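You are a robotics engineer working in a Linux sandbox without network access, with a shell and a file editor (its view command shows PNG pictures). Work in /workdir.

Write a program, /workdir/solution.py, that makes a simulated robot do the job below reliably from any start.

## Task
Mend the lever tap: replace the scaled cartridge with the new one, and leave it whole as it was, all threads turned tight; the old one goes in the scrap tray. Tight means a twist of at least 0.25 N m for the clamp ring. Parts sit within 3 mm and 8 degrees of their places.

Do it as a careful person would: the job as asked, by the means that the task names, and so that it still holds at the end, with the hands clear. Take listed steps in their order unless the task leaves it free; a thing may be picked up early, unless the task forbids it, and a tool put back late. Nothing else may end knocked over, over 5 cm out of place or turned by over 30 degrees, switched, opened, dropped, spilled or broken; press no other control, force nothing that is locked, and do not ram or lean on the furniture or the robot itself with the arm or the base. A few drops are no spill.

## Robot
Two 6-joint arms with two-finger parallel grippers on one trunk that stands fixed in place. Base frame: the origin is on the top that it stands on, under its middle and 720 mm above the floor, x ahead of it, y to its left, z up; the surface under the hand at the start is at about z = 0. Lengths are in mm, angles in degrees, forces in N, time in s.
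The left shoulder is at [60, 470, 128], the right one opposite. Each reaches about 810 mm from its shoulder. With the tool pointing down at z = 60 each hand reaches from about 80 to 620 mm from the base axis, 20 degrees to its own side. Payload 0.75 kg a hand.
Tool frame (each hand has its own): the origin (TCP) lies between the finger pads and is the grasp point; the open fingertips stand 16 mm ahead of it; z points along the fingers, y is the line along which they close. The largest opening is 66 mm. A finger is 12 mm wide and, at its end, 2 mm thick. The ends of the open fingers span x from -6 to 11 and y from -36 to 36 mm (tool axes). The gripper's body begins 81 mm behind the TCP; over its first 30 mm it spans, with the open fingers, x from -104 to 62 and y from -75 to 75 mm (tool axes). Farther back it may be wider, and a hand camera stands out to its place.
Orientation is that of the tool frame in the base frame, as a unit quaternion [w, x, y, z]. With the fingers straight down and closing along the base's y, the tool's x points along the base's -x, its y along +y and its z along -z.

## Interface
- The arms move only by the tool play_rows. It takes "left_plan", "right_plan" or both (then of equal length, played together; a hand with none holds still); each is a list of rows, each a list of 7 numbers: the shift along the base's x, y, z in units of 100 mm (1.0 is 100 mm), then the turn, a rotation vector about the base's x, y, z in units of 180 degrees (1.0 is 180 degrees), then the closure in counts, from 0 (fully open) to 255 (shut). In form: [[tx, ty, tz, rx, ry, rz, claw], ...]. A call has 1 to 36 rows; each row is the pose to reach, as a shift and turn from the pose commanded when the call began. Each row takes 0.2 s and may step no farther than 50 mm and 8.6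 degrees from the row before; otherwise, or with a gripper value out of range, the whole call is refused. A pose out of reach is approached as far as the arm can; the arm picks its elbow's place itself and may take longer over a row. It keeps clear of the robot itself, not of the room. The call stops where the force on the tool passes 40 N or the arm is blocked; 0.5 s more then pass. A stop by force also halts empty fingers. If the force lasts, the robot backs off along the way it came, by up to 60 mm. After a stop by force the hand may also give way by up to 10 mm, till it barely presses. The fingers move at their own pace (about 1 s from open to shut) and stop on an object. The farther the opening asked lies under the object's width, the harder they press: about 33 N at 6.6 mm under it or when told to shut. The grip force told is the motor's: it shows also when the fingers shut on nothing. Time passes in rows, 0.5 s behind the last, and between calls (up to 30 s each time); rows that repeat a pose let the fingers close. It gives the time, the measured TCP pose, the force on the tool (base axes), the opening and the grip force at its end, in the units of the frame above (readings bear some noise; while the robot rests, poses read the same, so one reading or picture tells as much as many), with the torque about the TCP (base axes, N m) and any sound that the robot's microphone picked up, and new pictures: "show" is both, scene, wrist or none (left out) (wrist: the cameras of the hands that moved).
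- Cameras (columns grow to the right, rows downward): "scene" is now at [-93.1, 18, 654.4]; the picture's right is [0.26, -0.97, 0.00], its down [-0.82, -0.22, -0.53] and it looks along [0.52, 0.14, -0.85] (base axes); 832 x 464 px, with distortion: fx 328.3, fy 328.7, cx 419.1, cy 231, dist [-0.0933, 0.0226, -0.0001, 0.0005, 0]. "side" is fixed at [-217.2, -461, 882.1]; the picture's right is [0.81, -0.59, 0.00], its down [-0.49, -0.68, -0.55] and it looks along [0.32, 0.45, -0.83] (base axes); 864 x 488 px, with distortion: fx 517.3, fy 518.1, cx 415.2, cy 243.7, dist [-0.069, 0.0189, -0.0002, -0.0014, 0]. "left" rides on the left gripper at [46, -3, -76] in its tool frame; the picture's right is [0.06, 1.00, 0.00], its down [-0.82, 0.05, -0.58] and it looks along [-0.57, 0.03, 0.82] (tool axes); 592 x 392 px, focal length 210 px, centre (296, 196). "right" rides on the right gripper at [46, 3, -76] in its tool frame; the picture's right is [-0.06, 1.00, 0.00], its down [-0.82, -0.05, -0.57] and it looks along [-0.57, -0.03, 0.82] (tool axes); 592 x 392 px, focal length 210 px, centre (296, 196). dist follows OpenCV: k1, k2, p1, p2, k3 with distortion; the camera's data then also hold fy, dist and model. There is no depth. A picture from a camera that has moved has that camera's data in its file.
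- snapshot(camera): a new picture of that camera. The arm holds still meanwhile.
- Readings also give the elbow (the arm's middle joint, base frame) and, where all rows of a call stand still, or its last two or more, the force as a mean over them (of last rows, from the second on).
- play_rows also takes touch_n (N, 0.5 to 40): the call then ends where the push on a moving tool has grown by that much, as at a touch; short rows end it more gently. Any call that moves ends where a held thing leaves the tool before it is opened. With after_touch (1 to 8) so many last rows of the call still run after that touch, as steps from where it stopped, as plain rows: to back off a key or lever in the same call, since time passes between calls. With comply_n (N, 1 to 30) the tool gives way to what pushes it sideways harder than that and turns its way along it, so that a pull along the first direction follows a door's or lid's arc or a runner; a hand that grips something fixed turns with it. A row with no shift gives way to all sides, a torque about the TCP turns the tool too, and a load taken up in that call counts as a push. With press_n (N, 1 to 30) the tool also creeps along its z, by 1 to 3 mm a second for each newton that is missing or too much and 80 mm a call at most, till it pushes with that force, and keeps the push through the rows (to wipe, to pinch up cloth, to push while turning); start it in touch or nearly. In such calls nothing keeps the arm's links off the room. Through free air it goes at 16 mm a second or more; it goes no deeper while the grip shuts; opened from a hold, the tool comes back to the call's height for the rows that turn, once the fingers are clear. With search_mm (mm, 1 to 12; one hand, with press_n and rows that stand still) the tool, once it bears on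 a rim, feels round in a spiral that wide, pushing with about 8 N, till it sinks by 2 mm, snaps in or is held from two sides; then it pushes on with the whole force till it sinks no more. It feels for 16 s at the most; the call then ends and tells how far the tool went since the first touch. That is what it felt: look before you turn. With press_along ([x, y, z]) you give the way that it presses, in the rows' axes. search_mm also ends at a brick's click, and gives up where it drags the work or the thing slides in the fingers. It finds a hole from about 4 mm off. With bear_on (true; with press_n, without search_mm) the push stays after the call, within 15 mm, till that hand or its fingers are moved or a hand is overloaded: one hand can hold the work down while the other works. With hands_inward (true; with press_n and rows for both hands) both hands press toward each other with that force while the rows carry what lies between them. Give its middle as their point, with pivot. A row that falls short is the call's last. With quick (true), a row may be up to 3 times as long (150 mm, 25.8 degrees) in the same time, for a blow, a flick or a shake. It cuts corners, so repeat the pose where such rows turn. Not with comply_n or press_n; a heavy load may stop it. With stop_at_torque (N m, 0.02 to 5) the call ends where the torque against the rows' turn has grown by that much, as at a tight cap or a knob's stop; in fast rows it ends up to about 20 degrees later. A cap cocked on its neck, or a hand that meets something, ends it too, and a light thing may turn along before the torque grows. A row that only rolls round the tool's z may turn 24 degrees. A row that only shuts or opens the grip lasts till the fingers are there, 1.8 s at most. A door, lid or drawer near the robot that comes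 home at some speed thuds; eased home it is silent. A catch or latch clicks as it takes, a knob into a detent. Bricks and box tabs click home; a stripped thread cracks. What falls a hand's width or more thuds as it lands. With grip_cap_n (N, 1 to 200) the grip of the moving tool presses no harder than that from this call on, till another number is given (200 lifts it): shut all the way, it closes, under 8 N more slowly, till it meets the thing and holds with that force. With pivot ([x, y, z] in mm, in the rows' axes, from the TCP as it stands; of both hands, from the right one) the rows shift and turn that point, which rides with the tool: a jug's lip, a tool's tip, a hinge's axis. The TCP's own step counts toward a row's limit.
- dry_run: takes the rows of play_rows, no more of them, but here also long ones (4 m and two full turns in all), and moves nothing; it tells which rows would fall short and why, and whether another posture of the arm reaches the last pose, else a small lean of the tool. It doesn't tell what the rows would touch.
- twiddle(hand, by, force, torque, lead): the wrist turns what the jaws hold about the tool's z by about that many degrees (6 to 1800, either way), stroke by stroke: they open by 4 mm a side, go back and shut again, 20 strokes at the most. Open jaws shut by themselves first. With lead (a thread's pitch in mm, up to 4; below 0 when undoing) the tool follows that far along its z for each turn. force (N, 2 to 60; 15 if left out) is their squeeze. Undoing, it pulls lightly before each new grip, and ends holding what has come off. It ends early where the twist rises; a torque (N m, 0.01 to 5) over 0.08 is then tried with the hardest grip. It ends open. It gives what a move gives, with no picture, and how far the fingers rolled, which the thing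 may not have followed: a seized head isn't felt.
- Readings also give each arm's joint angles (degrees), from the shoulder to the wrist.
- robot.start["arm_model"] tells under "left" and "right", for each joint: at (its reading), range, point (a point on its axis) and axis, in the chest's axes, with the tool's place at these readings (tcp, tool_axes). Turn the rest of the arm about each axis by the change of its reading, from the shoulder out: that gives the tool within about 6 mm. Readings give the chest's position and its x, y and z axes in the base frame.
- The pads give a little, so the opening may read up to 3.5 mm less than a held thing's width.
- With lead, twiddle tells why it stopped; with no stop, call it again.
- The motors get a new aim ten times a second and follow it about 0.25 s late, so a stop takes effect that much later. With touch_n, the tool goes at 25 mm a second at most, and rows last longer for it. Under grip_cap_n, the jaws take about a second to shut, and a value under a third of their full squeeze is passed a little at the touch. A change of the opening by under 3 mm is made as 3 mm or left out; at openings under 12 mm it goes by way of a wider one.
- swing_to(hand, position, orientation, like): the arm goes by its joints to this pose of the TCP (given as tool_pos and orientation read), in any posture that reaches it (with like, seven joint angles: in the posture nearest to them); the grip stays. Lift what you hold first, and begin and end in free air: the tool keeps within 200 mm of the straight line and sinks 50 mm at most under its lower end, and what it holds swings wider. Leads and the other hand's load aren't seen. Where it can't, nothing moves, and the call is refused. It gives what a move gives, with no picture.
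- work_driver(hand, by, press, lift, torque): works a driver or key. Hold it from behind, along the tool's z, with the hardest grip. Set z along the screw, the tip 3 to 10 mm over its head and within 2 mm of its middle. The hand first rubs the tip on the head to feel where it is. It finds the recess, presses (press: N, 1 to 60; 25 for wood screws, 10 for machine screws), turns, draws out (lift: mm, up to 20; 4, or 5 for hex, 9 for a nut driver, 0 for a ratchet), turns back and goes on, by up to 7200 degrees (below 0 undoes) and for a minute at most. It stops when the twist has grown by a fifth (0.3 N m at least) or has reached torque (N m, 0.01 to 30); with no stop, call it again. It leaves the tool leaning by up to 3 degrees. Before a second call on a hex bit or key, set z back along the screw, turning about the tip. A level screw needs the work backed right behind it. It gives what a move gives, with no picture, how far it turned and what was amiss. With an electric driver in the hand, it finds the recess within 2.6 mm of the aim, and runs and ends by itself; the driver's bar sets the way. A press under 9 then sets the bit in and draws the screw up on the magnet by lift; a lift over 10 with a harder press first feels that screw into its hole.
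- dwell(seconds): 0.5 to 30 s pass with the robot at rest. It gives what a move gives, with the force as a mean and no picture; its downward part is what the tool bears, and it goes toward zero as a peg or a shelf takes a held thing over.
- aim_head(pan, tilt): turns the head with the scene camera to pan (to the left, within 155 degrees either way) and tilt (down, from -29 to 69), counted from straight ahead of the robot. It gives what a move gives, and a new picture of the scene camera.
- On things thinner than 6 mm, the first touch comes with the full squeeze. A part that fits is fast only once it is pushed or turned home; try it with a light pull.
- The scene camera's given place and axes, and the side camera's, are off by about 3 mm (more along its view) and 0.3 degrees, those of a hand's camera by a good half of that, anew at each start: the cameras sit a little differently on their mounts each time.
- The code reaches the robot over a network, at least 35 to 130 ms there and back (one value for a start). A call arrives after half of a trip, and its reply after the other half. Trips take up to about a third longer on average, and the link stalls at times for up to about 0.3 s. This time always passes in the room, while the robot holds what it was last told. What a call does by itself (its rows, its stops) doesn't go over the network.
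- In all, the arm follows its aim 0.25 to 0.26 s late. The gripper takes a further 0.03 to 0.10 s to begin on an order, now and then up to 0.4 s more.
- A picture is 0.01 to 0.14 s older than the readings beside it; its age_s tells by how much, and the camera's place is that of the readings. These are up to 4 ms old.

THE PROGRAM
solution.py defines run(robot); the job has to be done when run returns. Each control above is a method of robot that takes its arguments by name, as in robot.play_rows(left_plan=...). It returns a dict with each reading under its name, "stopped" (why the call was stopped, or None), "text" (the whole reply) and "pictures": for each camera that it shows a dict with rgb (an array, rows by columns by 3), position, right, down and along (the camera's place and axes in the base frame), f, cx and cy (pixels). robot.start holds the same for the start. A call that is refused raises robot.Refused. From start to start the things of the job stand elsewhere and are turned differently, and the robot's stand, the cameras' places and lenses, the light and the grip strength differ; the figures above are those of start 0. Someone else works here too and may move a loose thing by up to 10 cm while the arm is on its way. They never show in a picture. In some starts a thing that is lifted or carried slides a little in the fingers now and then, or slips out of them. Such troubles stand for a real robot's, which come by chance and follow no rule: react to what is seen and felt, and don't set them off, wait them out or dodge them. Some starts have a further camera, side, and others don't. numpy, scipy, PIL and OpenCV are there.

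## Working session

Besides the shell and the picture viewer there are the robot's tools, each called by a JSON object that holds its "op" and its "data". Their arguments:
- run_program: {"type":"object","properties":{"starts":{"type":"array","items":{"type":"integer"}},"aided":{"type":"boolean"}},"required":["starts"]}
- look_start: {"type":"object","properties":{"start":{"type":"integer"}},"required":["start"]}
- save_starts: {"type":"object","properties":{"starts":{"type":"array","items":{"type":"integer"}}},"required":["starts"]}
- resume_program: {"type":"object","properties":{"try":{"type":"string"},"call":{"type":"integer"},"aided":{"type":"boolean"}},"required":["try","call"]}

Start 0 reads:
time_s: 0.0
left_tool_pos: [282.6, 61.5, 302.4]
left_orientation: [-0.005, 0.002, 1.0, 0.01]
left_ft_force: [-0.4, 0.7, -0.1]
left_torque: [0.03, 0.01, 0.03]
left_opening: 66.0
left_grasp_force: 0.2
left_joint angles: [61.4, 32.6, 0.0, 26.7, 0.0, 122.0, 61.1]
left_elbow: [161.0, 284.2, 348.9]
right_tool_pos: [274.8, -222.2, 304.2]
right_orientation: [-0.006, -0.003, 1.0, -0.007]
right_ft_force: [0.3, -0.5, 0.4]
right_torque: [-0.06, 0.01, 0.0]
right_opening: 66.0
right_grasp_force: 0.0
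right_joint angles: [49.0, -3.6, 0.0, 79.6, 0.1, 105.1, 48.7]
right_elbow: [87.2, -439.0, 431.0]
chest position: [-0.1, 0.2, 128.0]
chest axes: [[1.0, 0.0, 0.0], [0.0, 1.0, 0.0], [0.0, 0.0, 1.0]]
head pan, tilt: [15.0, 57.7]
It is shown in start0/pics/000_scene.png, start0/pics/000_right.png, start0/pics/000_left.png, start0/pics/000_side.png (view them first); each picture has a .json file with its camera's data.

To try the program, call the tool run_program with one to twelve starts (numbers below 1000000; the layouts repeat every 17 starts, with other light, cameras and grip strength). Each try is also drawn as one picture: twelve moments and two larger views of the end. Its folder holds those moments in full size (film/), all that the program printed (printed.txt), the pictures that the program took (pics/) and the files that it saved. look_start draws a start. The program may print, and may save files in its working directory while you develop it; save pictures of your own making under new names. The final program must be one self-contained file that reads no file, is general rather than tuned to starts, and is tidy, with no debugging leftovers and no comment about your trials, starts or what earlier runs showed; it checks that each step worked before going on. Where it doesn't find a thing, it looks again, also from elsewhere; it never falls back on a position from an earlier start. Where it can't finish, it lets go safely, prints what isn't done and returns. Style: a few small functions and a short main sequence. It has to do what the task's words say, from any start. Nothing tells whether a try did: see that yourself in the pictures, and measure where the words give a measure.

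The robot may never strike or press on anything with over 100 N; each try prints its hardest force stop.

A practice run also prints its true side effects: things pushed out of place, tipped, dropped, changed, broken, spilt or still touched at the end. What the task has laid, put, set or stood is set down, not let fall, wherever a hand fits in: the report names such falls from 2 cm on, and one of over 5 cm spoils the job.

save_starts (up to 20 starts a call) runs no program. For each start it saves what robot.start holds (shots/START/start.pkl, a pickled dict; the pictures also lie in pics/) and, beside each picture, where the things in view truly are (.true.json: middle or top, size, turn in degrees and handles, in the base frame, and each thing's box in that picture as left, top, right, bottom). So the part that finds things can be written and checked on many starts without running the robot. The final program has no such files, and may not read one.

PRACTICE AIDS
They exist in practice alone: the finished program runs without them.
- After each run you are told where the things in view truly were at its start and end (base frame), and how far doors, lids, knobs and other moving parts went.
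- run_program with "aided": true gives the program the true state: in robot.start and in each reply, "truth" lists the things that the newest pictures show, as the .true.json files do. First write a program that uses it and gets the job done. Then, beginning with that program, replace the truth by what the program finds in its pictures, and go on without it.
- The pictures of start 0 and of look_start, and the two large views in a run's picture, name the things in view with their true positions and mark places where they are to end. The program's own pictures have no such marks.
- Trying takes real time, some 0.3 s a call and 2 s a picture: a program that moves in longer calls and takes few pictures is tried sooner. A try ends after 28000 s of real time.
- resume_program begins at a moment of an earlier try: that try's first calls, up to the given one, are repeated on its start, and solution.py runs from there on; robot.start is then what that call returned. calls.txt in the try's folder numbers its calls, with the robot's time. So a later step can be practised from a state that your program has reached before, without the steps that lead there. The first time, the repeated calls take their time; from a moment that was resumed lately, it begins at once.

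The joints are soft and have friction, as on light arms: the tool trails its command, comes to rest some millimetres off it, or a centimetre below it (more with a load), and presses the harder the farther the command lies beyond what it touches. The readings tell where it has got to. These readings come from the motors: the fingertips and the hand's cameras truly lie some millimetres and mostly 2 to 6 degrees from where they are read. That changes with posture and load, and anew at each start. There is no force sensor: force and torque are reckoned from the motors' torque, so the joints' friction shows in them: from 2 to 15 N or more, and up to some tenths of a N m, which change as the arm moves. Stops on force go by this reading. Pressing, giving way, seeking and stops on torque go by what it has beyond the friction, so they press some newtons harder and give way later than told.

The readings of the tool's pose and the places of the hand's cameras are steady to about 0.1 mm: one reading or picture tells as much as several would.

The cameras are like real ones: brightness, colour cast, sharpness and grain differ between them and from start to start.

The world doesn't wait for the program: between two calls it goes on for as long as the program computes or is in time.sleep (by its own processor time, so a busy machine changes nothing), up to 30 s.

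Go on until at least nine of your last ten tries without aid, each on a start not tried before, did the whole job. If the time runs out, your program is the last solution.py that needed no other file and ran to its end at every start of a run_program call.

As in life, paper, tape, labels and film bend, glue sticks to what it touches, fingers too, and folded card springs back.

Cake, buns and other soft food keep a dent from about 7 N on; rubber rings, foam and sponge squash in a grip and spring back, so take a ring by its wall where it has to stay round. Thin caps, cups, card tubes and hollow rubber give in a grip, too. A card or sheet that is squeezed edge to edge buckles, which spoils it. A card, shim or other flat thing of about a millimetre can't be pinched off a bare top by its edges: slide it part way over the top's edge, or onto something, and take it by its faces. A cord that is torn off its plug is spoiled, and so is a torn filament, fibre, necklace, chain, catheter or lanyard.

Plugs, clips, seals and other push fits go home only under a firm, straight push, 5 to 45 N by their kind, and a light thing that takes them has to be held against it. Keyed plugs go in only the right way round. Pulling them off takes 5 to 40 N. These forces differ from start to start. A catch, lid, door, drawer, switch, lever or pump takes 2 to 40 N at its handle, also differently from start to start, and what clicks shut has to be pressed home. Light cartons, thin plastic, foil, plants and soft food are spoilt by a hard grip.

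```bash
cd /workdir; ls -laR . | head -60; cat start0/pics/*.json | head -200; nproc; free -g; python3 -V; pip list 2>/dev/null | head -50
```

```text
.:
total 16
drwxr-xr-x  4 agent agent 4096 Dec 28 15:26 .
drwxr-xr-x 22 root  root  4096 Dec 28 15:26 ..
drwxr-xr-x  2 agent agent 4096 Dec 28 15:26 pics
drwxr-xr-x  3 agent agent 4096 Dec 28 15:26 start0

./pics:
total 8
drwxr-xr-x 2 agent agent 4096 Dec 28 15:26 .
drwxr-xr-x 4 agent agent 4096 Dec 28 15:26 ..

./start0:
total 12
drwxr-xr-x 3 agent agent 4096 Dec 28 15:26 .
drwxr-xr-x 4 agent agent 4096 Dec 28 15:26 ..
drwxr-xr-x 2 agent agent 4096 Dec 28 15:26 pics

./start0/pics:
total 1704
drwxr-xr-x 2 agent agent   4096 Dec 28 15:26 .
drwxr-xr-x 3 agent agent   4096 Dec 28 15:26 ..
-rw-r--r-- 1 agent agent    194 Jan  1  1970 000_left.json
-rw-r--r-- 1 agent agent 302007 Jan  1  1970 000_left.png
-rw-r--r-- 1 agent agent    198 Jan  1  1970 000_right.json
-rw-r--r-- 1 agent agent 272227 Jan  1  1970 000_right.png
-rw-r--r-- 1 agent agent    273 Jan  1  1970 000_scene.json
-rw-r--r-- 1 agent agent 580363 Jan  1  1970 000_scene.png
-rw-r--r-- 1 agent agent    276 Jan  1  1970 000_side.json
-rw-r--r-- 1 agent agent 557370 Jan  1  1970 000_side.png
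{"position": [237.2, 56.6, 378.9], "right": [-0.0553, 0.9983, 0.0195], "down": [0.8233, 0.0346, 0.5666], "along": [0.5649, 0.0475, -0.8238], "f": 209.7, "cx": 296.0, "cy": 196.0, "age_s": 0.101}{"position": [229.9, -218.9, 379.7], "right": [0.0554, 0.9984, -0.0143], "down": [0.8247, -0.0377, 0.5643], "along": [0.5629, -0.0431, -0.8254], "f": 209.7, "cx": 296.0, "cy": 196.0, "age_s": 0.116}{"position": [-93.1, 18.0, 654.4], "right": [0.2589, -0.9659, 0.0], "down": [-0.8162, -0.2188, -0.5347], "along": [0.5164, 0.1384, -0.8451], "f": 328.3, "cx": 419.1, "cy": 231.0, "fy": 328.7, "dist": [-0.0933, 0.0226, -0.0001, 0.0005, 0], "model": "radial", "age_s": 0.125}{"position": [-217.2, -461.0, 882.1], "right": [0.8089, -0.5879, 0.0], "down": [-0.4907, -0.6752, -0.5507], "along": [0.3238, 0.4455, -0.8347], "f": 517.3, "cx": 415.2, "cy": 243.7, "fy": 518.1, "dist": [-0.069, 0.0189, -0.0002, -0.0014, 0], "model": "radial", "age_s": 0.119}2
               total        used        free      shared  buff/cache   available
Mem:               3           0           3           0           0           3
Swap:              0           0           0
Python 3.13.15
```

View /workdir/start0/pics/000_scene.png

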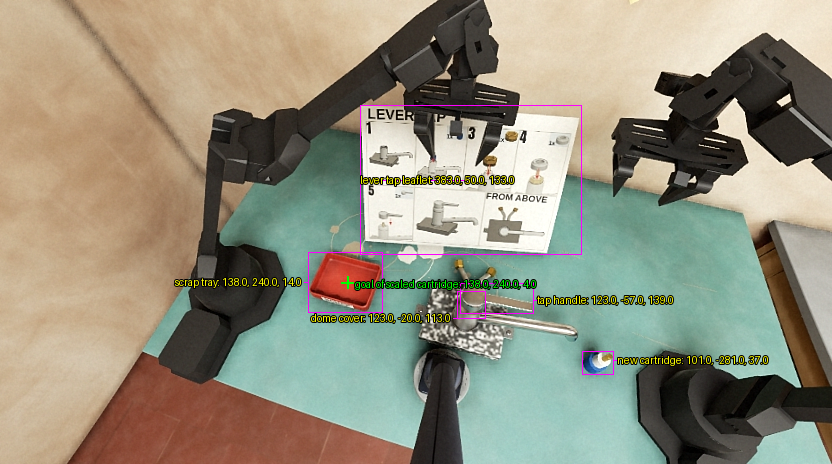

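View /workdir/start0/pics/000_side.png

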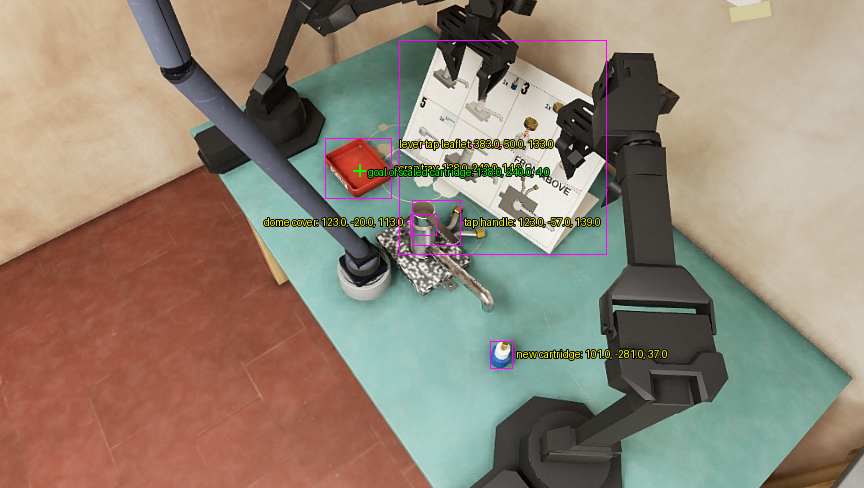

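View /workdir/start0/pics/000_left.png

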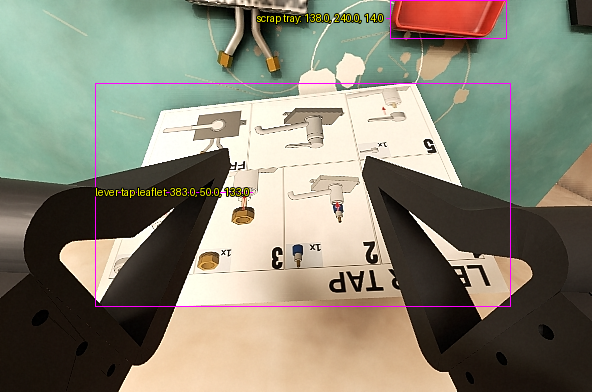

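View /workdir/start0/pics/000_right.png

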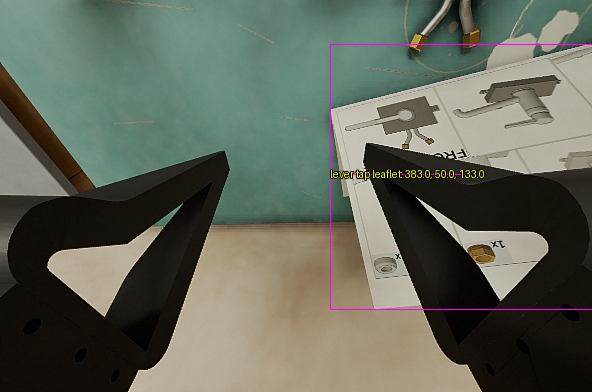

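{"op": "save_starts", "data": {"starts": [0,1,2,3,4,5,6,7,8,9,10,11,12,13,14,15,16]}}

```text
shots/0: start.pkl, pics/000_scene.true.json, pics/000_right.true.json, pics/000_left.true.json, pics/000_side.true.json
shots/1: start.pkl, pics/000_scene.true.json, pics/000_right.true.json, pics/000_left.true.json, pics/000_side.true.json
shots/2: start.pkl, pics/000_scene.true.json, pics/000_right.true.json, pics/000_left.true.json, pics/000_side.true.json
shots/3: start.pkl, pics/000_scene.true.json, pics/000_right.true.json, pics/000_left.true.json, pics/000_side.true.json
shots/4: start.pkl, pics/000_scene.true.json, pics/000_right.true.json, pics/000_left.true.json, pics/000_side.true.json
shots/5: start.pkl, pics/000_scene.true.json, pics/000_right.true.json, pics/000_left.true.json, pics/000_side.true.json
shots/6: start.pkl, pics/000_scene.true.json, pics/000_right.true.json, pics/000_left.true.json, pics/000_side.true.json
shots/7: start.pkl, pics/000_scene.true.json, pics/000_right.true.json, pics/000_left.true.json, pics/000_side.true.json
shots/8: start.pkl, pics/000_scene.true.json, pics/000_right.true.json, pics/000_left.true.json, pics/000_side.true.json
shots/9: start.pkl, pics/000_scene.true.json, pics/000_right.true.json, pics/000_left.true.json, pics/000_side.true.json
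shots/10: start.pkl, pics/000_scene.true.json, pics/000_right.true.json, pics/000_left.true.json, pics/000_side.true.json
shots/11: start.pkl, pics/000_scene.true.json, pics/000_right.true.json, pics/000_left.true.json, pics/000_side.true.json
shots/12: start.pkl, pics/000_scene.true.json, pics/000_right.true.json, pics/000_left.true.json, pics/000_side.true.json
shots/13: start.pkl, pics/000_scene.true.json, pics/000_right.true.json, pics/000_left.true.json, pics/000_side.true.json
shots/14: start.pkl, pics/000_scene.true.json, pics/000_right.true.json, pics/000_left.true.json, pics/000_side.true.json
shots/15: start.pkl, pics/000_scene.true.json, pics/000_right.true.json, pics/000_left.true.json, pics/000_side.true.json
shots/16: start.pkl, pics/000_scene.true.json, pics/000_right.true.json, pics/000_left.true.json, pics/000_side.true.json
```

```bash
cd /workdir; mkdir -p tmp tools; cat > tools/lay.py <<'E'
import pickle,json,numpy as np,cv2
ims=[]
for s in range(17):
    d=pickle.load(open(f'shots/{s}/start.pkl','rb'))
    t=json.load(open(f'shots/{s}/pics/000_scene.true.json'))
    print(s,list(d['pictures']),d['left_tool_pos'],d['right_tool_pos'],d['head pan, tilt'],d['pictures']['scene']['position'],d['pictures']['scene']['f'],d['pictures']['scene']['rgb'].shape,d['pictures']['left']['f'],d['arm_model']['left']['point'][0],d['arm_model']['right']['point'][0],d['chest position'])
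    for th in t['things']:
        if 'centre' in th: print('    ',th['name'],th['centre'],th['size'],th['yaw'],th['foot_top_z'])
    im=d['pictures']['scene']['rgb'].copy()
    cv2.putText(im,str(s),(10,30),0,1,(255,0,255),2)
    ims.append(cv2.resize(im,(832,464)))
ims.append(np.zeros_like(ims[0]))
for k in range(3):
    g=np.vstack([np.hstack(ims[k*6+2*r:k*6+2*r+2]) for r in range(3)])
    cv2.imwrite(f'tmp/lay{k}.png',g[...,::-1])
E
python3 tools/lay.py
```

```text
0 ['scene', 'right', 'left', 'side'] [282.6, 61.5, 302.4] [274.8, -222.2, 304.2] [15.0, 57.7] [-93.1  18.  654.4] 328.3 (464, 832, 3) 209.7 [60.0, 470.0, -48.0] [60.0, -470.0, -48.0] [-0.1, 0.2, 128.0]
     new cartridge [101.0, -281.0, 37.0] [35.0, 35.0, 74.0] 159.0 [0.0, 74.0]
     dome cover [123.0, -20.0, 113.0] [48.0, 49.0, 19.0] -90.0 [103.0, 122.0]
     tap handle [123.0, -57.0, 139.0] [116.0, 42.0, 32.0] -90.0 [123.0, 155.0]
     lever tap leaflet [383.0, 50.0, 133.0] [420.0, 193.0, 265.0] -79.0 [0.0, 265.0]
     scrap tray [138.0, 240.0, 14.0] [130.0, 100.0, 28.0] -90.0 [0.0, 28.0]
1 ['scene', 'right', 'left', 'side'] [256.0, 135.9, 303.6] [270.3, -101.8, 302.8] [7.8, 59.5] [-93.4   9.2 652.2] 347.0 (464, 832, 3) 209.7 [60.0, 470.0, -48.0] [60.0, -470.0, -48.0] [-0.0, 0.1, 128.1]
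     new cartridge [25.0, -99.0, 37.0] [35.0, 35.0, 74.0] 123.0 [0.0, 74.0]
     dome cover [123.0, -20.0, 113.0] [48.0, 49.0, 19.0] -90.0 [103.0, 122.0]
     tap handle [123.0, -57.0, 139.0] [116.0, 42.0, 32.0] -90.0 [123.0, 155.0]
     lever tap leaflet [408.0, -171.0, 133.0] [420.0, 193.0, 265.0] -110.0 [0.0, 265.0]
     scrap tray [138.0, 240.0, 14.0] [130.0, 100.0, 28.0] -90.0 [0.0, 28.0]
2 ['scene', 'right', 'left', 'side'] [316.3, 274.6, 304.5] [300.4, -470.4, 324.4] [2.9, 68.8] [-104.2    2.8  642.2] 380.3 (464, 832, 3) 209.7 [60.0, 470.0, -48.0] [60.0, -470.0, -48.0] [-0.1, 0.1, 128.0]
     new cartridge [13.0, -119.0, 37.0] [35.0, 35.0, 74.0] -159.0 [0.0, 74.0]
     dome cover [123.0, 30.0, 113.0] [48.0, 49.0, 19.0] -90.0 [103.0, 122.0]
     tap handle [123.0, -7.0, 139.0] [116.0, 42.0, 32.0] -90.0 [123.0, 155.0]
     lever tap leaflet [379.0, 25.0, 133.0] [420.0, 193.0, 265.0] -88.0 [0.0, 265.0]
     scrap tray [138.0, 290.0, 14.0] [130.0, 100.0, 28.0] -90.0 [0.0, 28.0]
3 ['scene', 'right', 'left', 'side'] [267.7, 109.7, 302.8] [306.8, -175.1, 303.8] [6.3, 63.0] [-97.2   6.9 648.2] 342.9 (464, 832, 3) 209.7 [60.0, 470.0, -48.0] [60.0, -470.0, -48.0] [0.1, 0.1, 128.0]
     new cartridge [256.0, -117.0, 37.0] [35.0, 35.0, 74.0] 107.0 [0.0, 74.0]
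     dome cover [173.0, -20.0, 113.0] [48.0, 49.0, 19.0] -90.0 [103.0, 122.0]
     tap handle [173.0, -57.0, 139.0] [116.0, 42.0, 32.0] -90.0 [123.0, 155.0]
     lever tap leaflet [483.0, 18.0, 133.0] [420.0, 193.0, 265.0] -96.0 [0.0, 265.0]
     scrap tray [188.0, 240.0, 14.0] [130.0, 100.0, 28.0] -90.0 [0.0, 28.0]
4 ['scene', 'right', 'left', 'side'] [300.3, 469.3, 325.9] [276.8, -221.5, 331.5] [4.8, 61.4] [-95.2   5.4 649.9] 333.4 (464, 832, 3) 209.7 [60.0, 470.0, -48.0] [60.0, -470.0, -48.0] [0.1, 0.0, 128.1]
     new cartridge [102.0, -348.0, 37.0] [35.0, 35.0, 74.0] 30.0 [0.0, 74.0]
     dome cover [173.0, -20.0, 113.0] [48.0, 49.0, 19.0] -90.0 [103.0, 122.0]
     tap handle [173.0, -57.0, 139.0] [116.0, 42.0, 32.0] -90.0 [123.0, 155.0]
     lever tap leaflet [419.0, -133.0, 133.0] [420.0, 193.0, 265.0] -86.0 [0.0, 265.0]
     scrap tray [188.0, 240.0, 14.0] [130.0, 100.0, 28.0] -90.0 [0.0, 28.0]
5 ['scene', 'right', 'left', 'side'] [300.3, 470.8, 335.1] [267.8, -232.1, 338.9] [19.8, 68.8] [-107.4   19.   642.1] 341.7 (464, 832, 3) 209.7 [60.0, 470.0, -48.0] [60.0, -470.0, -48.0] [-0.2, 0.2, 128.0]
     new cartridge [35.0, -240.0, 37.0] [35.0, 35.0, 74.0] -94.0 [0.0, 74.0]
     dome cover [173.0, -70.0, 113.0] [48.0, 49.0, 19.0] -90.0 [103.0, 122.0]
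     tap handle [173.0, -107.0, 139.0] [116.0, 42.0, 32.0] -90.0 [123.0, 155.0]
     lever tap leaflet [427.0, -179.0, 133.0] [420.0, 193.0, 265.0] -108.0 [0.0, 265.0]
     scrap tray [188.0, 190.0, 14.0] [130.0, 100.0, 28.0] -90.0 [0.0, 28.0]
6 ['scene', 'right', 'left', 'side'] [282.6, 64.3, 302.3] [256.9, -131.8, 303.2] [2.1, 68.5] [-103.8    2.1  642.5] 413.8 (464, 832, 3) 209.7 [60.0, 470.0, -48.0] [60.0, -470.0, -48.0] [-0.1, -0.1, 128.0]
     new cartridge [34.0, -182.0, 37.0] [35.0, 35.0, 74.0] -104.0 [0.0, 74.0]
     dome cover [173.0, -20.0, 113.0] [48.0, 49.0, 19.0] -90.0 [103.0, 122.0]
     tap handle [173.0, -57.0, 139.0] [116.0, 42.0, 32.0] -90.0 [123.0, 155.0]
     lever tap leaflet [417.0, -98.0, 133.0] [420.0, 193.0, 265.0] -96.0 [0.0, 265.0]
     scrap tray [188.0, 240.0, 14.0] [130.0, 100.0, 28.0] -90.0 [0.0, 28.0]
7 ['scene', 'right', 'left', 'side'] [281.7, 67.0, 302.1] [255.9, -135.2, 303.9] [4.8, 65.2] [-99.8   5.1 645.8] 406.2 (464, 832, 3) 209.7 [60.0, 470.0, -48.0] [60.0, -470.0, -48.0] [0.2, -0.1, 128.0]
     new cartridge [158.0, -242.0, 37.0] [35.0, 35.0, 74.0] -106.0 [0.0, 74.0]
     dome cover [173.0, -20.0, 113.0] [48.0, 49.0, 19.0] -90.0 [103.0, 122.0]
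     tap handle [173.0, -57.0, 139.0] [116.0, 42.0, 32.0] -90.0 [123.0, 155.0]
     lever tap leaflet [464.0, -152.0, 133.0] [420.0, 193.0, 265.0] -88.0 [0.0, 265.0]
     scrap tray [188.0, 240.0, 14.0] [130.0, 100.0, 28.0] -90.0 [0.0, 28.0]
8 ['scene', 'right', 'left', 'side'] [281.4, 215.4, 304.5] [280.5, -67.2, 302.1] [14.2, 70.6] [-107.8   13.2  639.3] 364.3 (464, 832, 3) 209.7 [60.0, 470.0, -48.0] [60.0, -470.0, -48.0] [0.1, 0.0, 127.9]
     new cartridge [71.0, -221.0, 37.0] [35.0, 35.0, 74.0] -34.0 [0.0, 74.0]
     dome cover [123.0, 30.0, 113.0] [48.0, 49.0, 19.0] -90.0 [103.0, 122.0]
     tap handle [123.0, -7.0, 139.0] [116.0, 42.0, 32.0] -90.0 [123.0, 155.0]
     lever tap leaflet [405.0, 55.0, 133.0] [420.0, 193.0, 265.0] -92.0 [0.0, 265.0]
     scrap tray [138.0, 290.0, 14.0] [130.0, 100.0, 28.0] -90.0 [0.0, 28.0]
9 ['scene', 'right', 'left', 'side'] [298.8, 190.3, 303.2] [283.1, -55.1, 302.3] [20.3, 68.8] [-107.6   19.3  642.2] 332.2 (464, 832, 3) 209.7 [60.0, 470.0, -48.0] [60.0, -470.0, -48.0] [0.1, -0.0, 128.0]
     new cartridge [38.0, -253.0, 37.0] [35.0, 35.0, 74.0] 86.0 [0.0, 74.0]
     dome cover [123.0, 30.0, 113.0] [48.0, 49.0, 19.0] -90.0 [103.0, 122.0]
     tap handle [123.0, -7.0, 139.0] [116.0, 42.0, 32.0] -90.0 [123.0, 155.0]
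     lever tap leaflet [414.0, 100.0, 133.0] [420.0, 193.0, 265.0] -107.0 [0.0, 265.0]
     scrap tray [138.0, 290.0, 14.0] [130.0, 100.0, 28.0] -90.0 [0.0, 28.0]
10 ['scene', 'right', 'left', 'side'] [299.9, 469.0, 323.6] [341.3, -341.6, 304.8] [-22.9, 68.8] [-108.5  -21.8  642.2] 389.1 (464, 832, 3) 209.7 [60.0, 470.0, -48.0] [60.0, -470.0, -48.0] [0.0, 0.0, 128.1]
     new cartridge [141.0, -245.0, 37.0] [35.0, 35.0, 74.0] -66.0 [0.0, 74.0]
     dome cover [173.0, -70.0, 113.0] [48.0, 49.0, 19.0] -90.0 [103.0, 122.0]
     tap handle [173.0, -107.0, 139.0] [116.0, 42.0, 32.0] -90.0 [123.0, 155.0]
     lever tap leaflet [432.0, -174.0, 133.0] [420.0, 193.0, 265.0] -102.0 [0.0, 265.0]
     scrap tray [188.0, 190.0, 14.0] [130.0, 100.0, 28.0] -90.0 [0.0, 28.0]
11 ['scene', 'right', 'left', 'side'] [276.4, 87.1, 302.5] [257.5, -132.1, 303.2] [2.0, 64.3] [-98.4   2.2 646.7] 406.5 (464, 832, 3) 209.7 [60.0, 470.0, -48.0] [60.0, -470.0, -48.0] [0.2, 0.1, 127.9]
     new cartridge [220.0, -221.0, 37.0] [35.0, 35.0, 74.0] 77.0 [0.0, 74.0]
     dome cover [123.0, -20.0, 113.0] [48.0, 49.0, 19.0] -90.0 [103.0, 122.0]
     tap handle [123.0, -57.0, 139.0] [116.0, 42.0, 32.0] -90.0 [123.0, 155.0]
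     lever tap leaflet [425.0, -29.0, 133.0] [420.0, 193.0, 265.0] -77.0 [0.0, 265.0]
     scrap tray [138.0, 240.0, 14.0] [130.0, 100.0, 28.0] -90.0 [0.0, 28.0]
12 ['scene', 'right', 'left', 'side'] [280.4, 216.2, 304.0] [283.1, -57.0, 302.2] [14.7, 61.4] [-97.1  16.5 650. ] 347.1 (464, 832, 3) 209.7 [60.0, 470.0, -48.0] [60.0, -470.0, -48.0] [0.1, 0.1, 128.0]
     new cartridge [62.0, -56.0, 37.0] [35.0, 35.0, 74.0] 88.0 [0.0, 74.0]
     dome cover [173.0, 30.0, 113.0] [48.0, 49.0, 19.0] -90.0 [103.0, 122.0]
     tap handle [173.0, -7.0, 139.0] [116.0, 42.0, 32.0] -90.0 [123.0, 155.0]
     lever tap leaflet [443.0, -62.0, 133.0] [420.0, 193.0, 265.0] -107.0 [0.0, 265.0]
     scrap tray [188.0, 290.0, 14.0] [130.0, 100.0, 28.0] -90.0 [0.0, 28.0]
13 ['scene', 'right', 'left', 'side'] [269.2, 106.7, 302.7] [265.4, -113.2, 303.0] [-1.2, 65.2] [-99.5  -1.3 645.8] 365.3 (464, 832, 3) 209.7 [60.0, 470.0, -48.0] [60.0, -470.0, -48.0] [0.1, 0.0, 128.0]
     new cartridge [47.0, -322.0, 37.0] [35.0, 35.0, 74.0] 55.0 [0.0, 74.0]
     dome cover [123.0, 30.0, 113.0] [48.0, 49.0, 19.0] -90.0 [103.0, 122.0]
     tap handle [123.0, -7.0, 139.0] [116.0, 42.0, 32.0] -90.0 [123.0, 155.0]
     lever tap leaflet [417.0, -19.0, 133.0] [420.0, 193.0, 265.0] -84.0 [0.0, 265.0]
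     scrap tray [138.0, 290.0, 14.0] [130.0, 100.0, 28.0] -90.0 [0.0, 28.0]
14 ['scene', 'right', 'left', 'side'] [274.2, 92.9, 302.7] [255.2, -135.7, 303.5] [-7.1, 57.0] [-90.2  -8.6 654.4] 336.4 (464, 832, 3) 209.7 [60.0, 470.0, -48.0] [60.0, -470.0, -48.0] [0.0, -0.2, 127.9]
     new cartridge [110.0, -265.0, 37.0] [35.0, 35.0, 74.0] 172.0 [0.0, 74.0]
     dome cover [173.0, -20.0, 113.0] [48.0, 49.0, 19.0] -90.0 [103.0, 122.0]
     tap handle [173.0, -57.0, 139.0] [116.0, 42.0, 32.0] -90.0 [123.0, 155.0]
     lever tap leaflet [479.0, 18.0, 133.0] [420.0, 193.0, 265.0] -75.0 [0.0, 265.0]
     scrap tray [188.0, 240.0, 14.0] [130.0, 100.0, 28.0] -90.0 [0.0, 28.0]
15 ['scene', 'right', 'left', 'side'] [280.1, 72.7, 302.4] [307.8, -173.9, 323.9] [-10.7, 65.9] [-101.5  -11.1  645.1] 335.1 (464, 832, 3) 209.7 [60.0, 470.0, -48.0] [60.0, -470.0, -48.0] [0.0, -0.1, 128.0]
     new cartridge [212.0, -251.0, 37.0] [35.0, 35.0, 74.0] -8.0 [0.0, 74.0]
     dome cover [173.0, -20.0, 113.0] [48.0, 49.0, 19.0] -90.0 [103.0, 122.0]
     tap handle [173.0, -57.0, 139.0] [116.0, 42.0, 32.0] -90.0 [123.0, 155.0]
     lever tap leaflet [454.0, -74.0, 133.0] [420.0, 193.0, 265.0] -74.0 [0.0, 265.0]
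     scrap tray [188.0, 240.0, 14.0] [130.0, 100.0, 28.0] -90.0 [0.0, 28.0]
16 ['scene', 'right', 'left', 'side'] [300.2, 471.0, 323.9] [279.5, -375.1, 378.5] [12.5, 68.8] [-105.4   12.1  642.2] 325.3 (464, 832, 3) 209.7 [60.0, 470.0, -48.0] [60.0, -470.0, -48.0] [0.1, 0.1, 127.9]
     new cartridge [152.0, -268.0, 37.0] [35.0, 35.0, 74.0] -152.0 [0.0, 74.0]
     dome cover [123.0, -70.0, 113.0] [48.0, 49.0, 19.0] -90.0 [103.0, 122.0]
     tap handle [123.0, -107.0, 139.0] [116.0, 42.0, 32.0] -90.0 [123.0, 155.0]
     lever tap leaflet [390.0, -139.0, 133.0] [420.0, 193.0, 265.0] -102.0 [0.0, 265.0]
```

View /workdir/tmp/lay0.png

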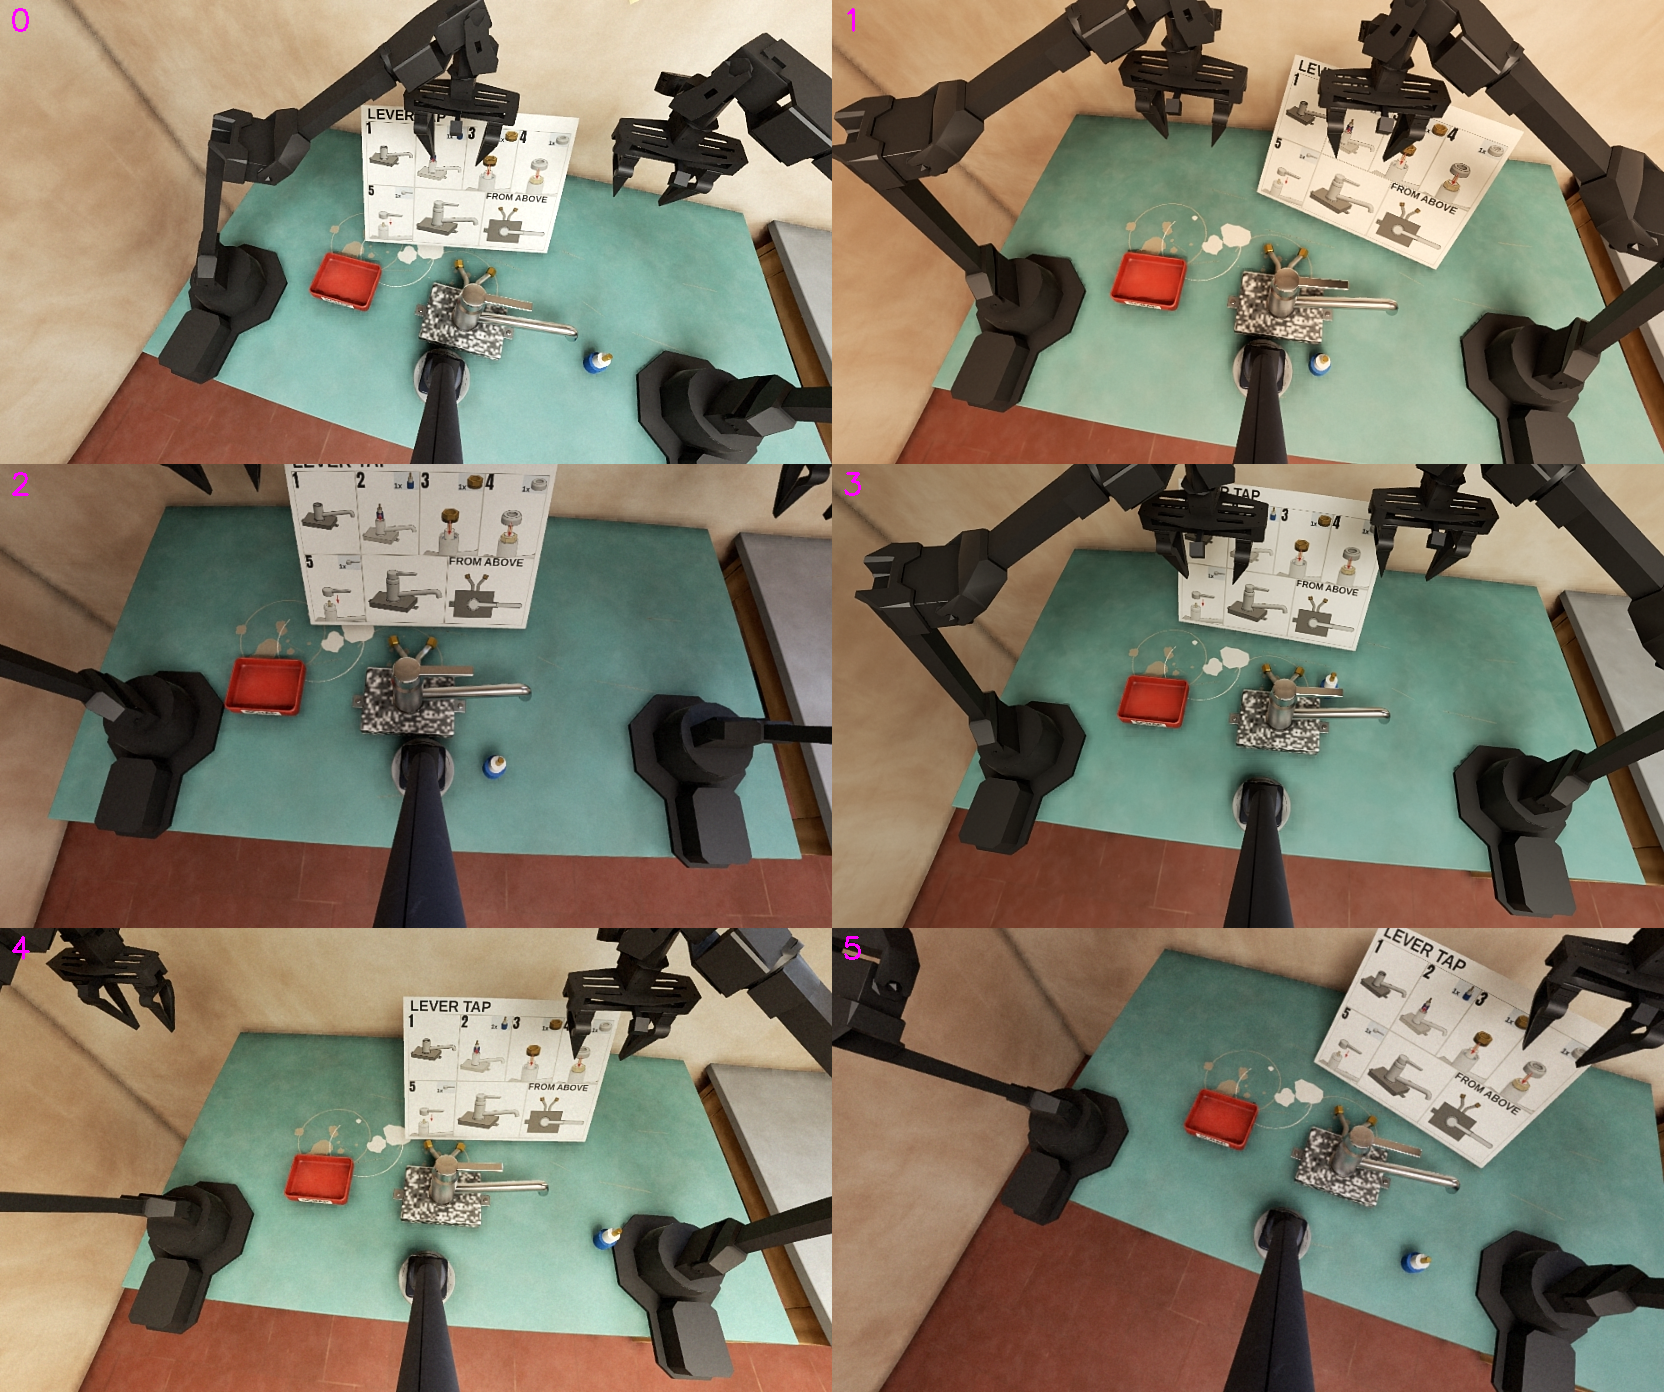

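View /workdir/tmp/lay1.png

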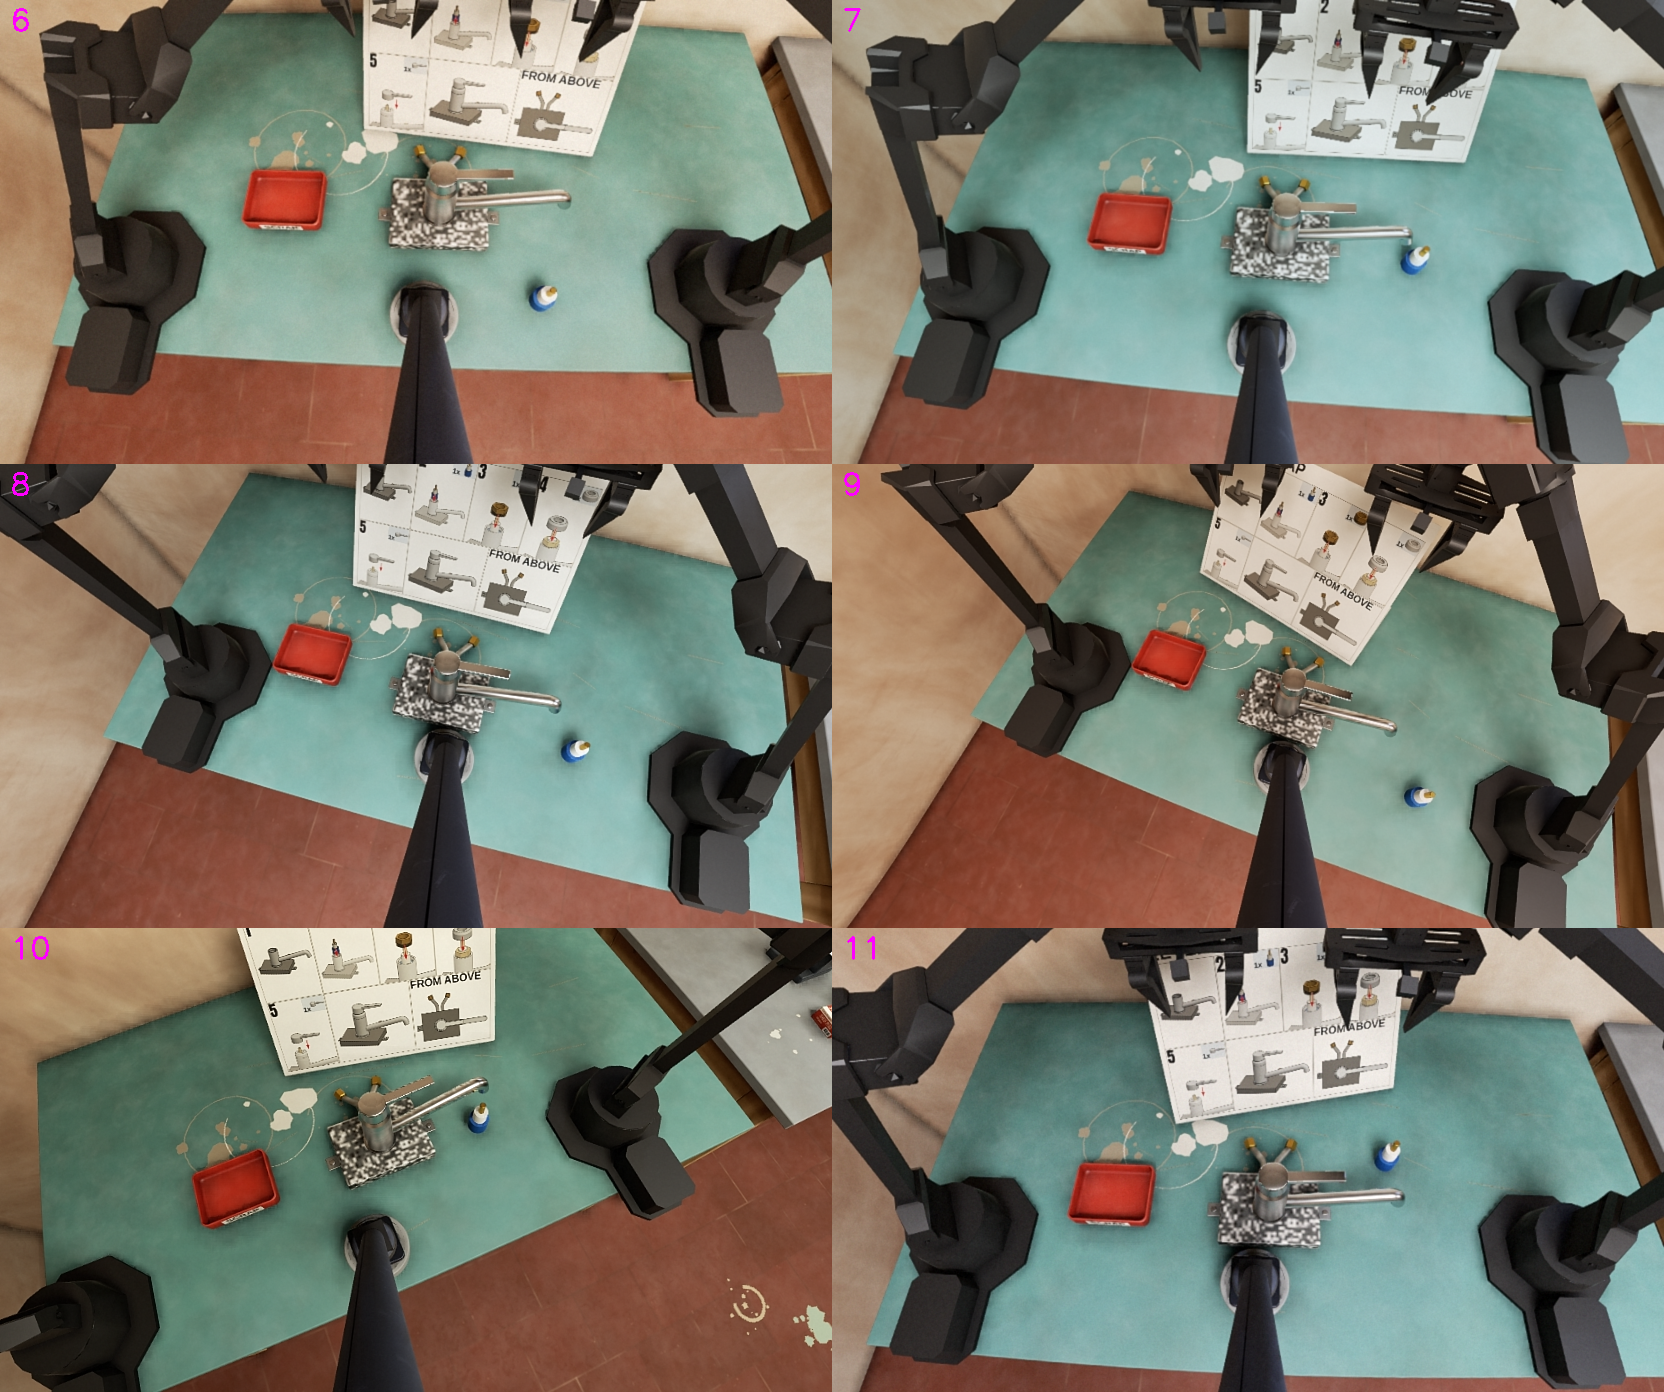

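View /workdir/tmp/lay2.png

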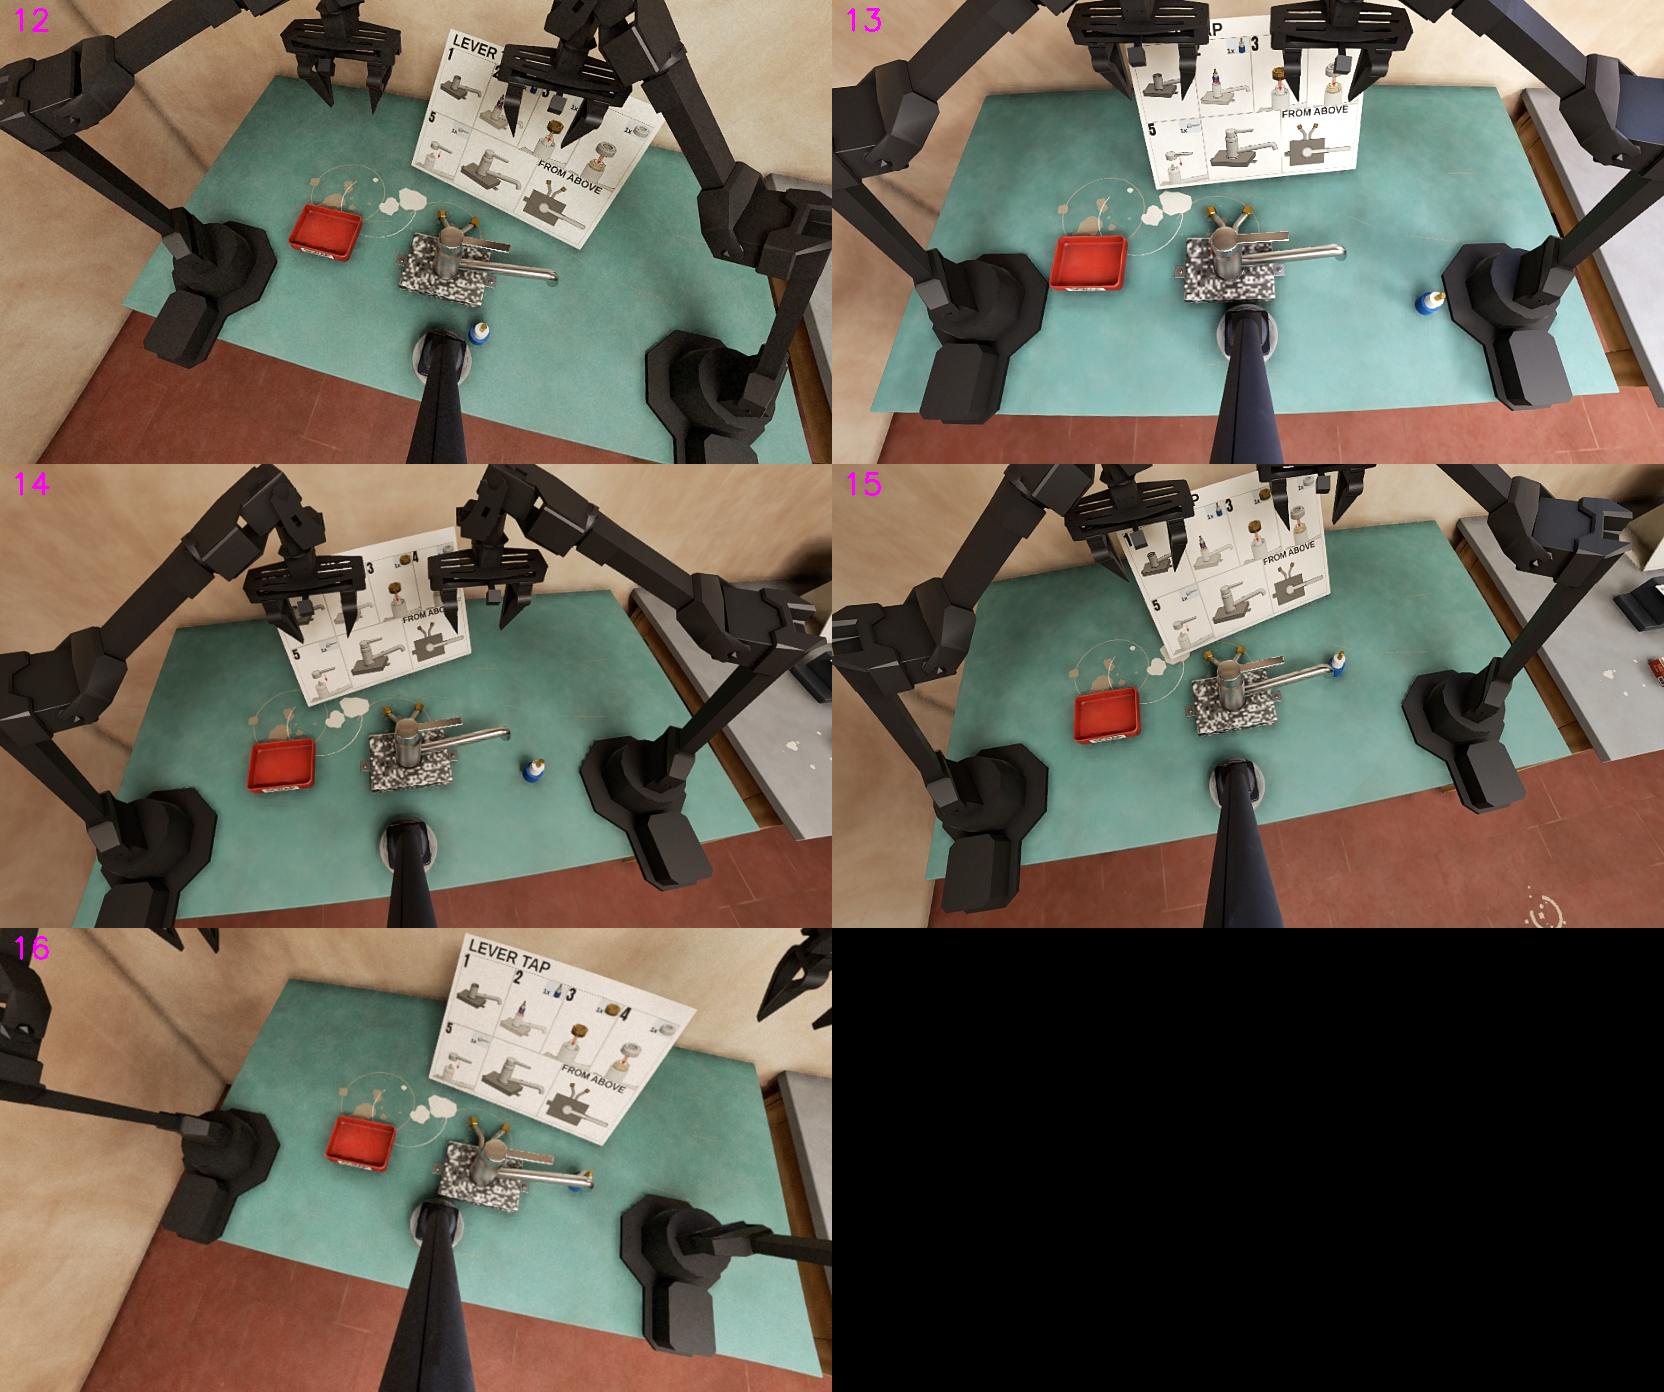

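```bash
cd /workdir; cat > lib0.py <<'E'
import numpy as np, pickle, os
from scipy.spatial.transform import Rotation as Rot
def q2R(q): return Rot.from_quat([q[1],q[2],q[3],q[0]]).as_matrix()
def R2q(R):
    x,y,z,w=Rot.from_matrix(R).as_quat(); return [w,x,y,z]
DOWN=np.diag([-1.,1,-1])
def Rz(a): return Rot.from_euler('z',a,degrees=True).as_matrix()
def Ry(a): return Rot.from_euler('y',a,degrees=True).as_matrix()
def Rx(a): return Rot.from_euler('x',a,degrees=True).as_matrix()
def rv(R): return Rot.from_matrix(R).as_rotvec(degrees=True)
class Arm:
    def __init__(s,robot,hand,st):
        s.r=robot;s.h=hand;s.st=st;s.claw=0
    @property
    def last(s): return s.st['last']
    @property
    def p(s): return np.array(s.last[s.h+'_tool_pos'],float)
    @property
    def R(s): return q2R(s.last[s.h+'_orientation'])
    def rep(s,tag=''):
        l=s.last;h=s.h
        print(tag,'t',l['time_s'],h,'p',l[h+'_tool_pos'],'rv',np.round(rv(s.R@DOWN.T),1),'F',l[h+'_ft_force'],'T',l[h+'_torque'],'o',l[h+'_opening'],'g',l[h+'_grasp_force'],'q',l[h+'_joint angles'],'stop',l['stopped'])
    def rel(s,d=(0,0,0),r=(0,0,0),claw=None,step=30,rstep=7,hold=1,n=None,**kw):
        d=np.array(d,float);r=np.array(r,float)
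        if claw is not None: s.claw=claw
        if n is None: n=max(1,int(np.ceil(max(np.linalg.norm(d)/step,np.linalg.norm(r)/rstep))))
        rows=[list(d*(k+1)/n/100)+list(r*(k+1)/n/180)+[s.claw] for k in range(n)]
        rows+=[rows[-1]]*hold
        rows=[[float(v) for v in x] for x in rows]
        s.st['last']=s.r.play_rows(**{s.h+'_plan':rows},**kw)
        return s.last
    def go(s,p,R=None,it=2,tol=1.0,**kw):
        for i in range(it):
            d=np.array(p)-s.p
            r=rv(R@s.R.T) if R is not None else np.zeros(3)
            if np.linalg.norm(d)<tol and np.linalg.norm(r)<0.7: break
            s.rel(d,r,**kw)
            if s.last['stopped']: break
        return s.last
    def snap(s,cam=None):
        o=s.r.snapshot(camera=cam or s.h)
        return o
def arms(robot):
    st={'last':robot.start}
    return Arm(robot,'left',st),Arm(robot,'right',st)
E
cat > solution.py <<'E'
import sys,os
sys.path.insert(0,'/workdir')
print(os.getcwd())
from lib0 import *
def run(robot):
    L,R=arms(robot)
    print([m for m in dir(robot) if not m.startswith('_')])
    print(robot.start.get('truth'))
    L.go([250,300,300],DOWN);L.rep()
    print(L.last['text'])
    # leaflet close-ups (start 2 : leaflet at 379,25)
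    for y,z,x in [(100,250,340),(-40,250,340),(-40,150,270),(100,170,270)]:
        R.go([x-20,y,z+20],Ry(-10)@DOWN);R.rep()
        o=R.snap()
    print(o['text'],o.keys())
    R.go([250,-100,260],DOWN);R.rep()
    R.go([123,30,230],DOWN);R.rep();R.snap();R.snap('scene')
    R.go([123,30,185],DOWN);R.rep();R.snap()
    R.go([123,-30,200],Rz(90)@DOWN);R.rep();R.snap()
    R.go([123,-150,200],Rz(90)@DOWN);R.rep();R.snap()
    R.go([123,-220,130],Rz(90)@DOWN);R.rep();R.snap()
E
```

```text
(no output)
```

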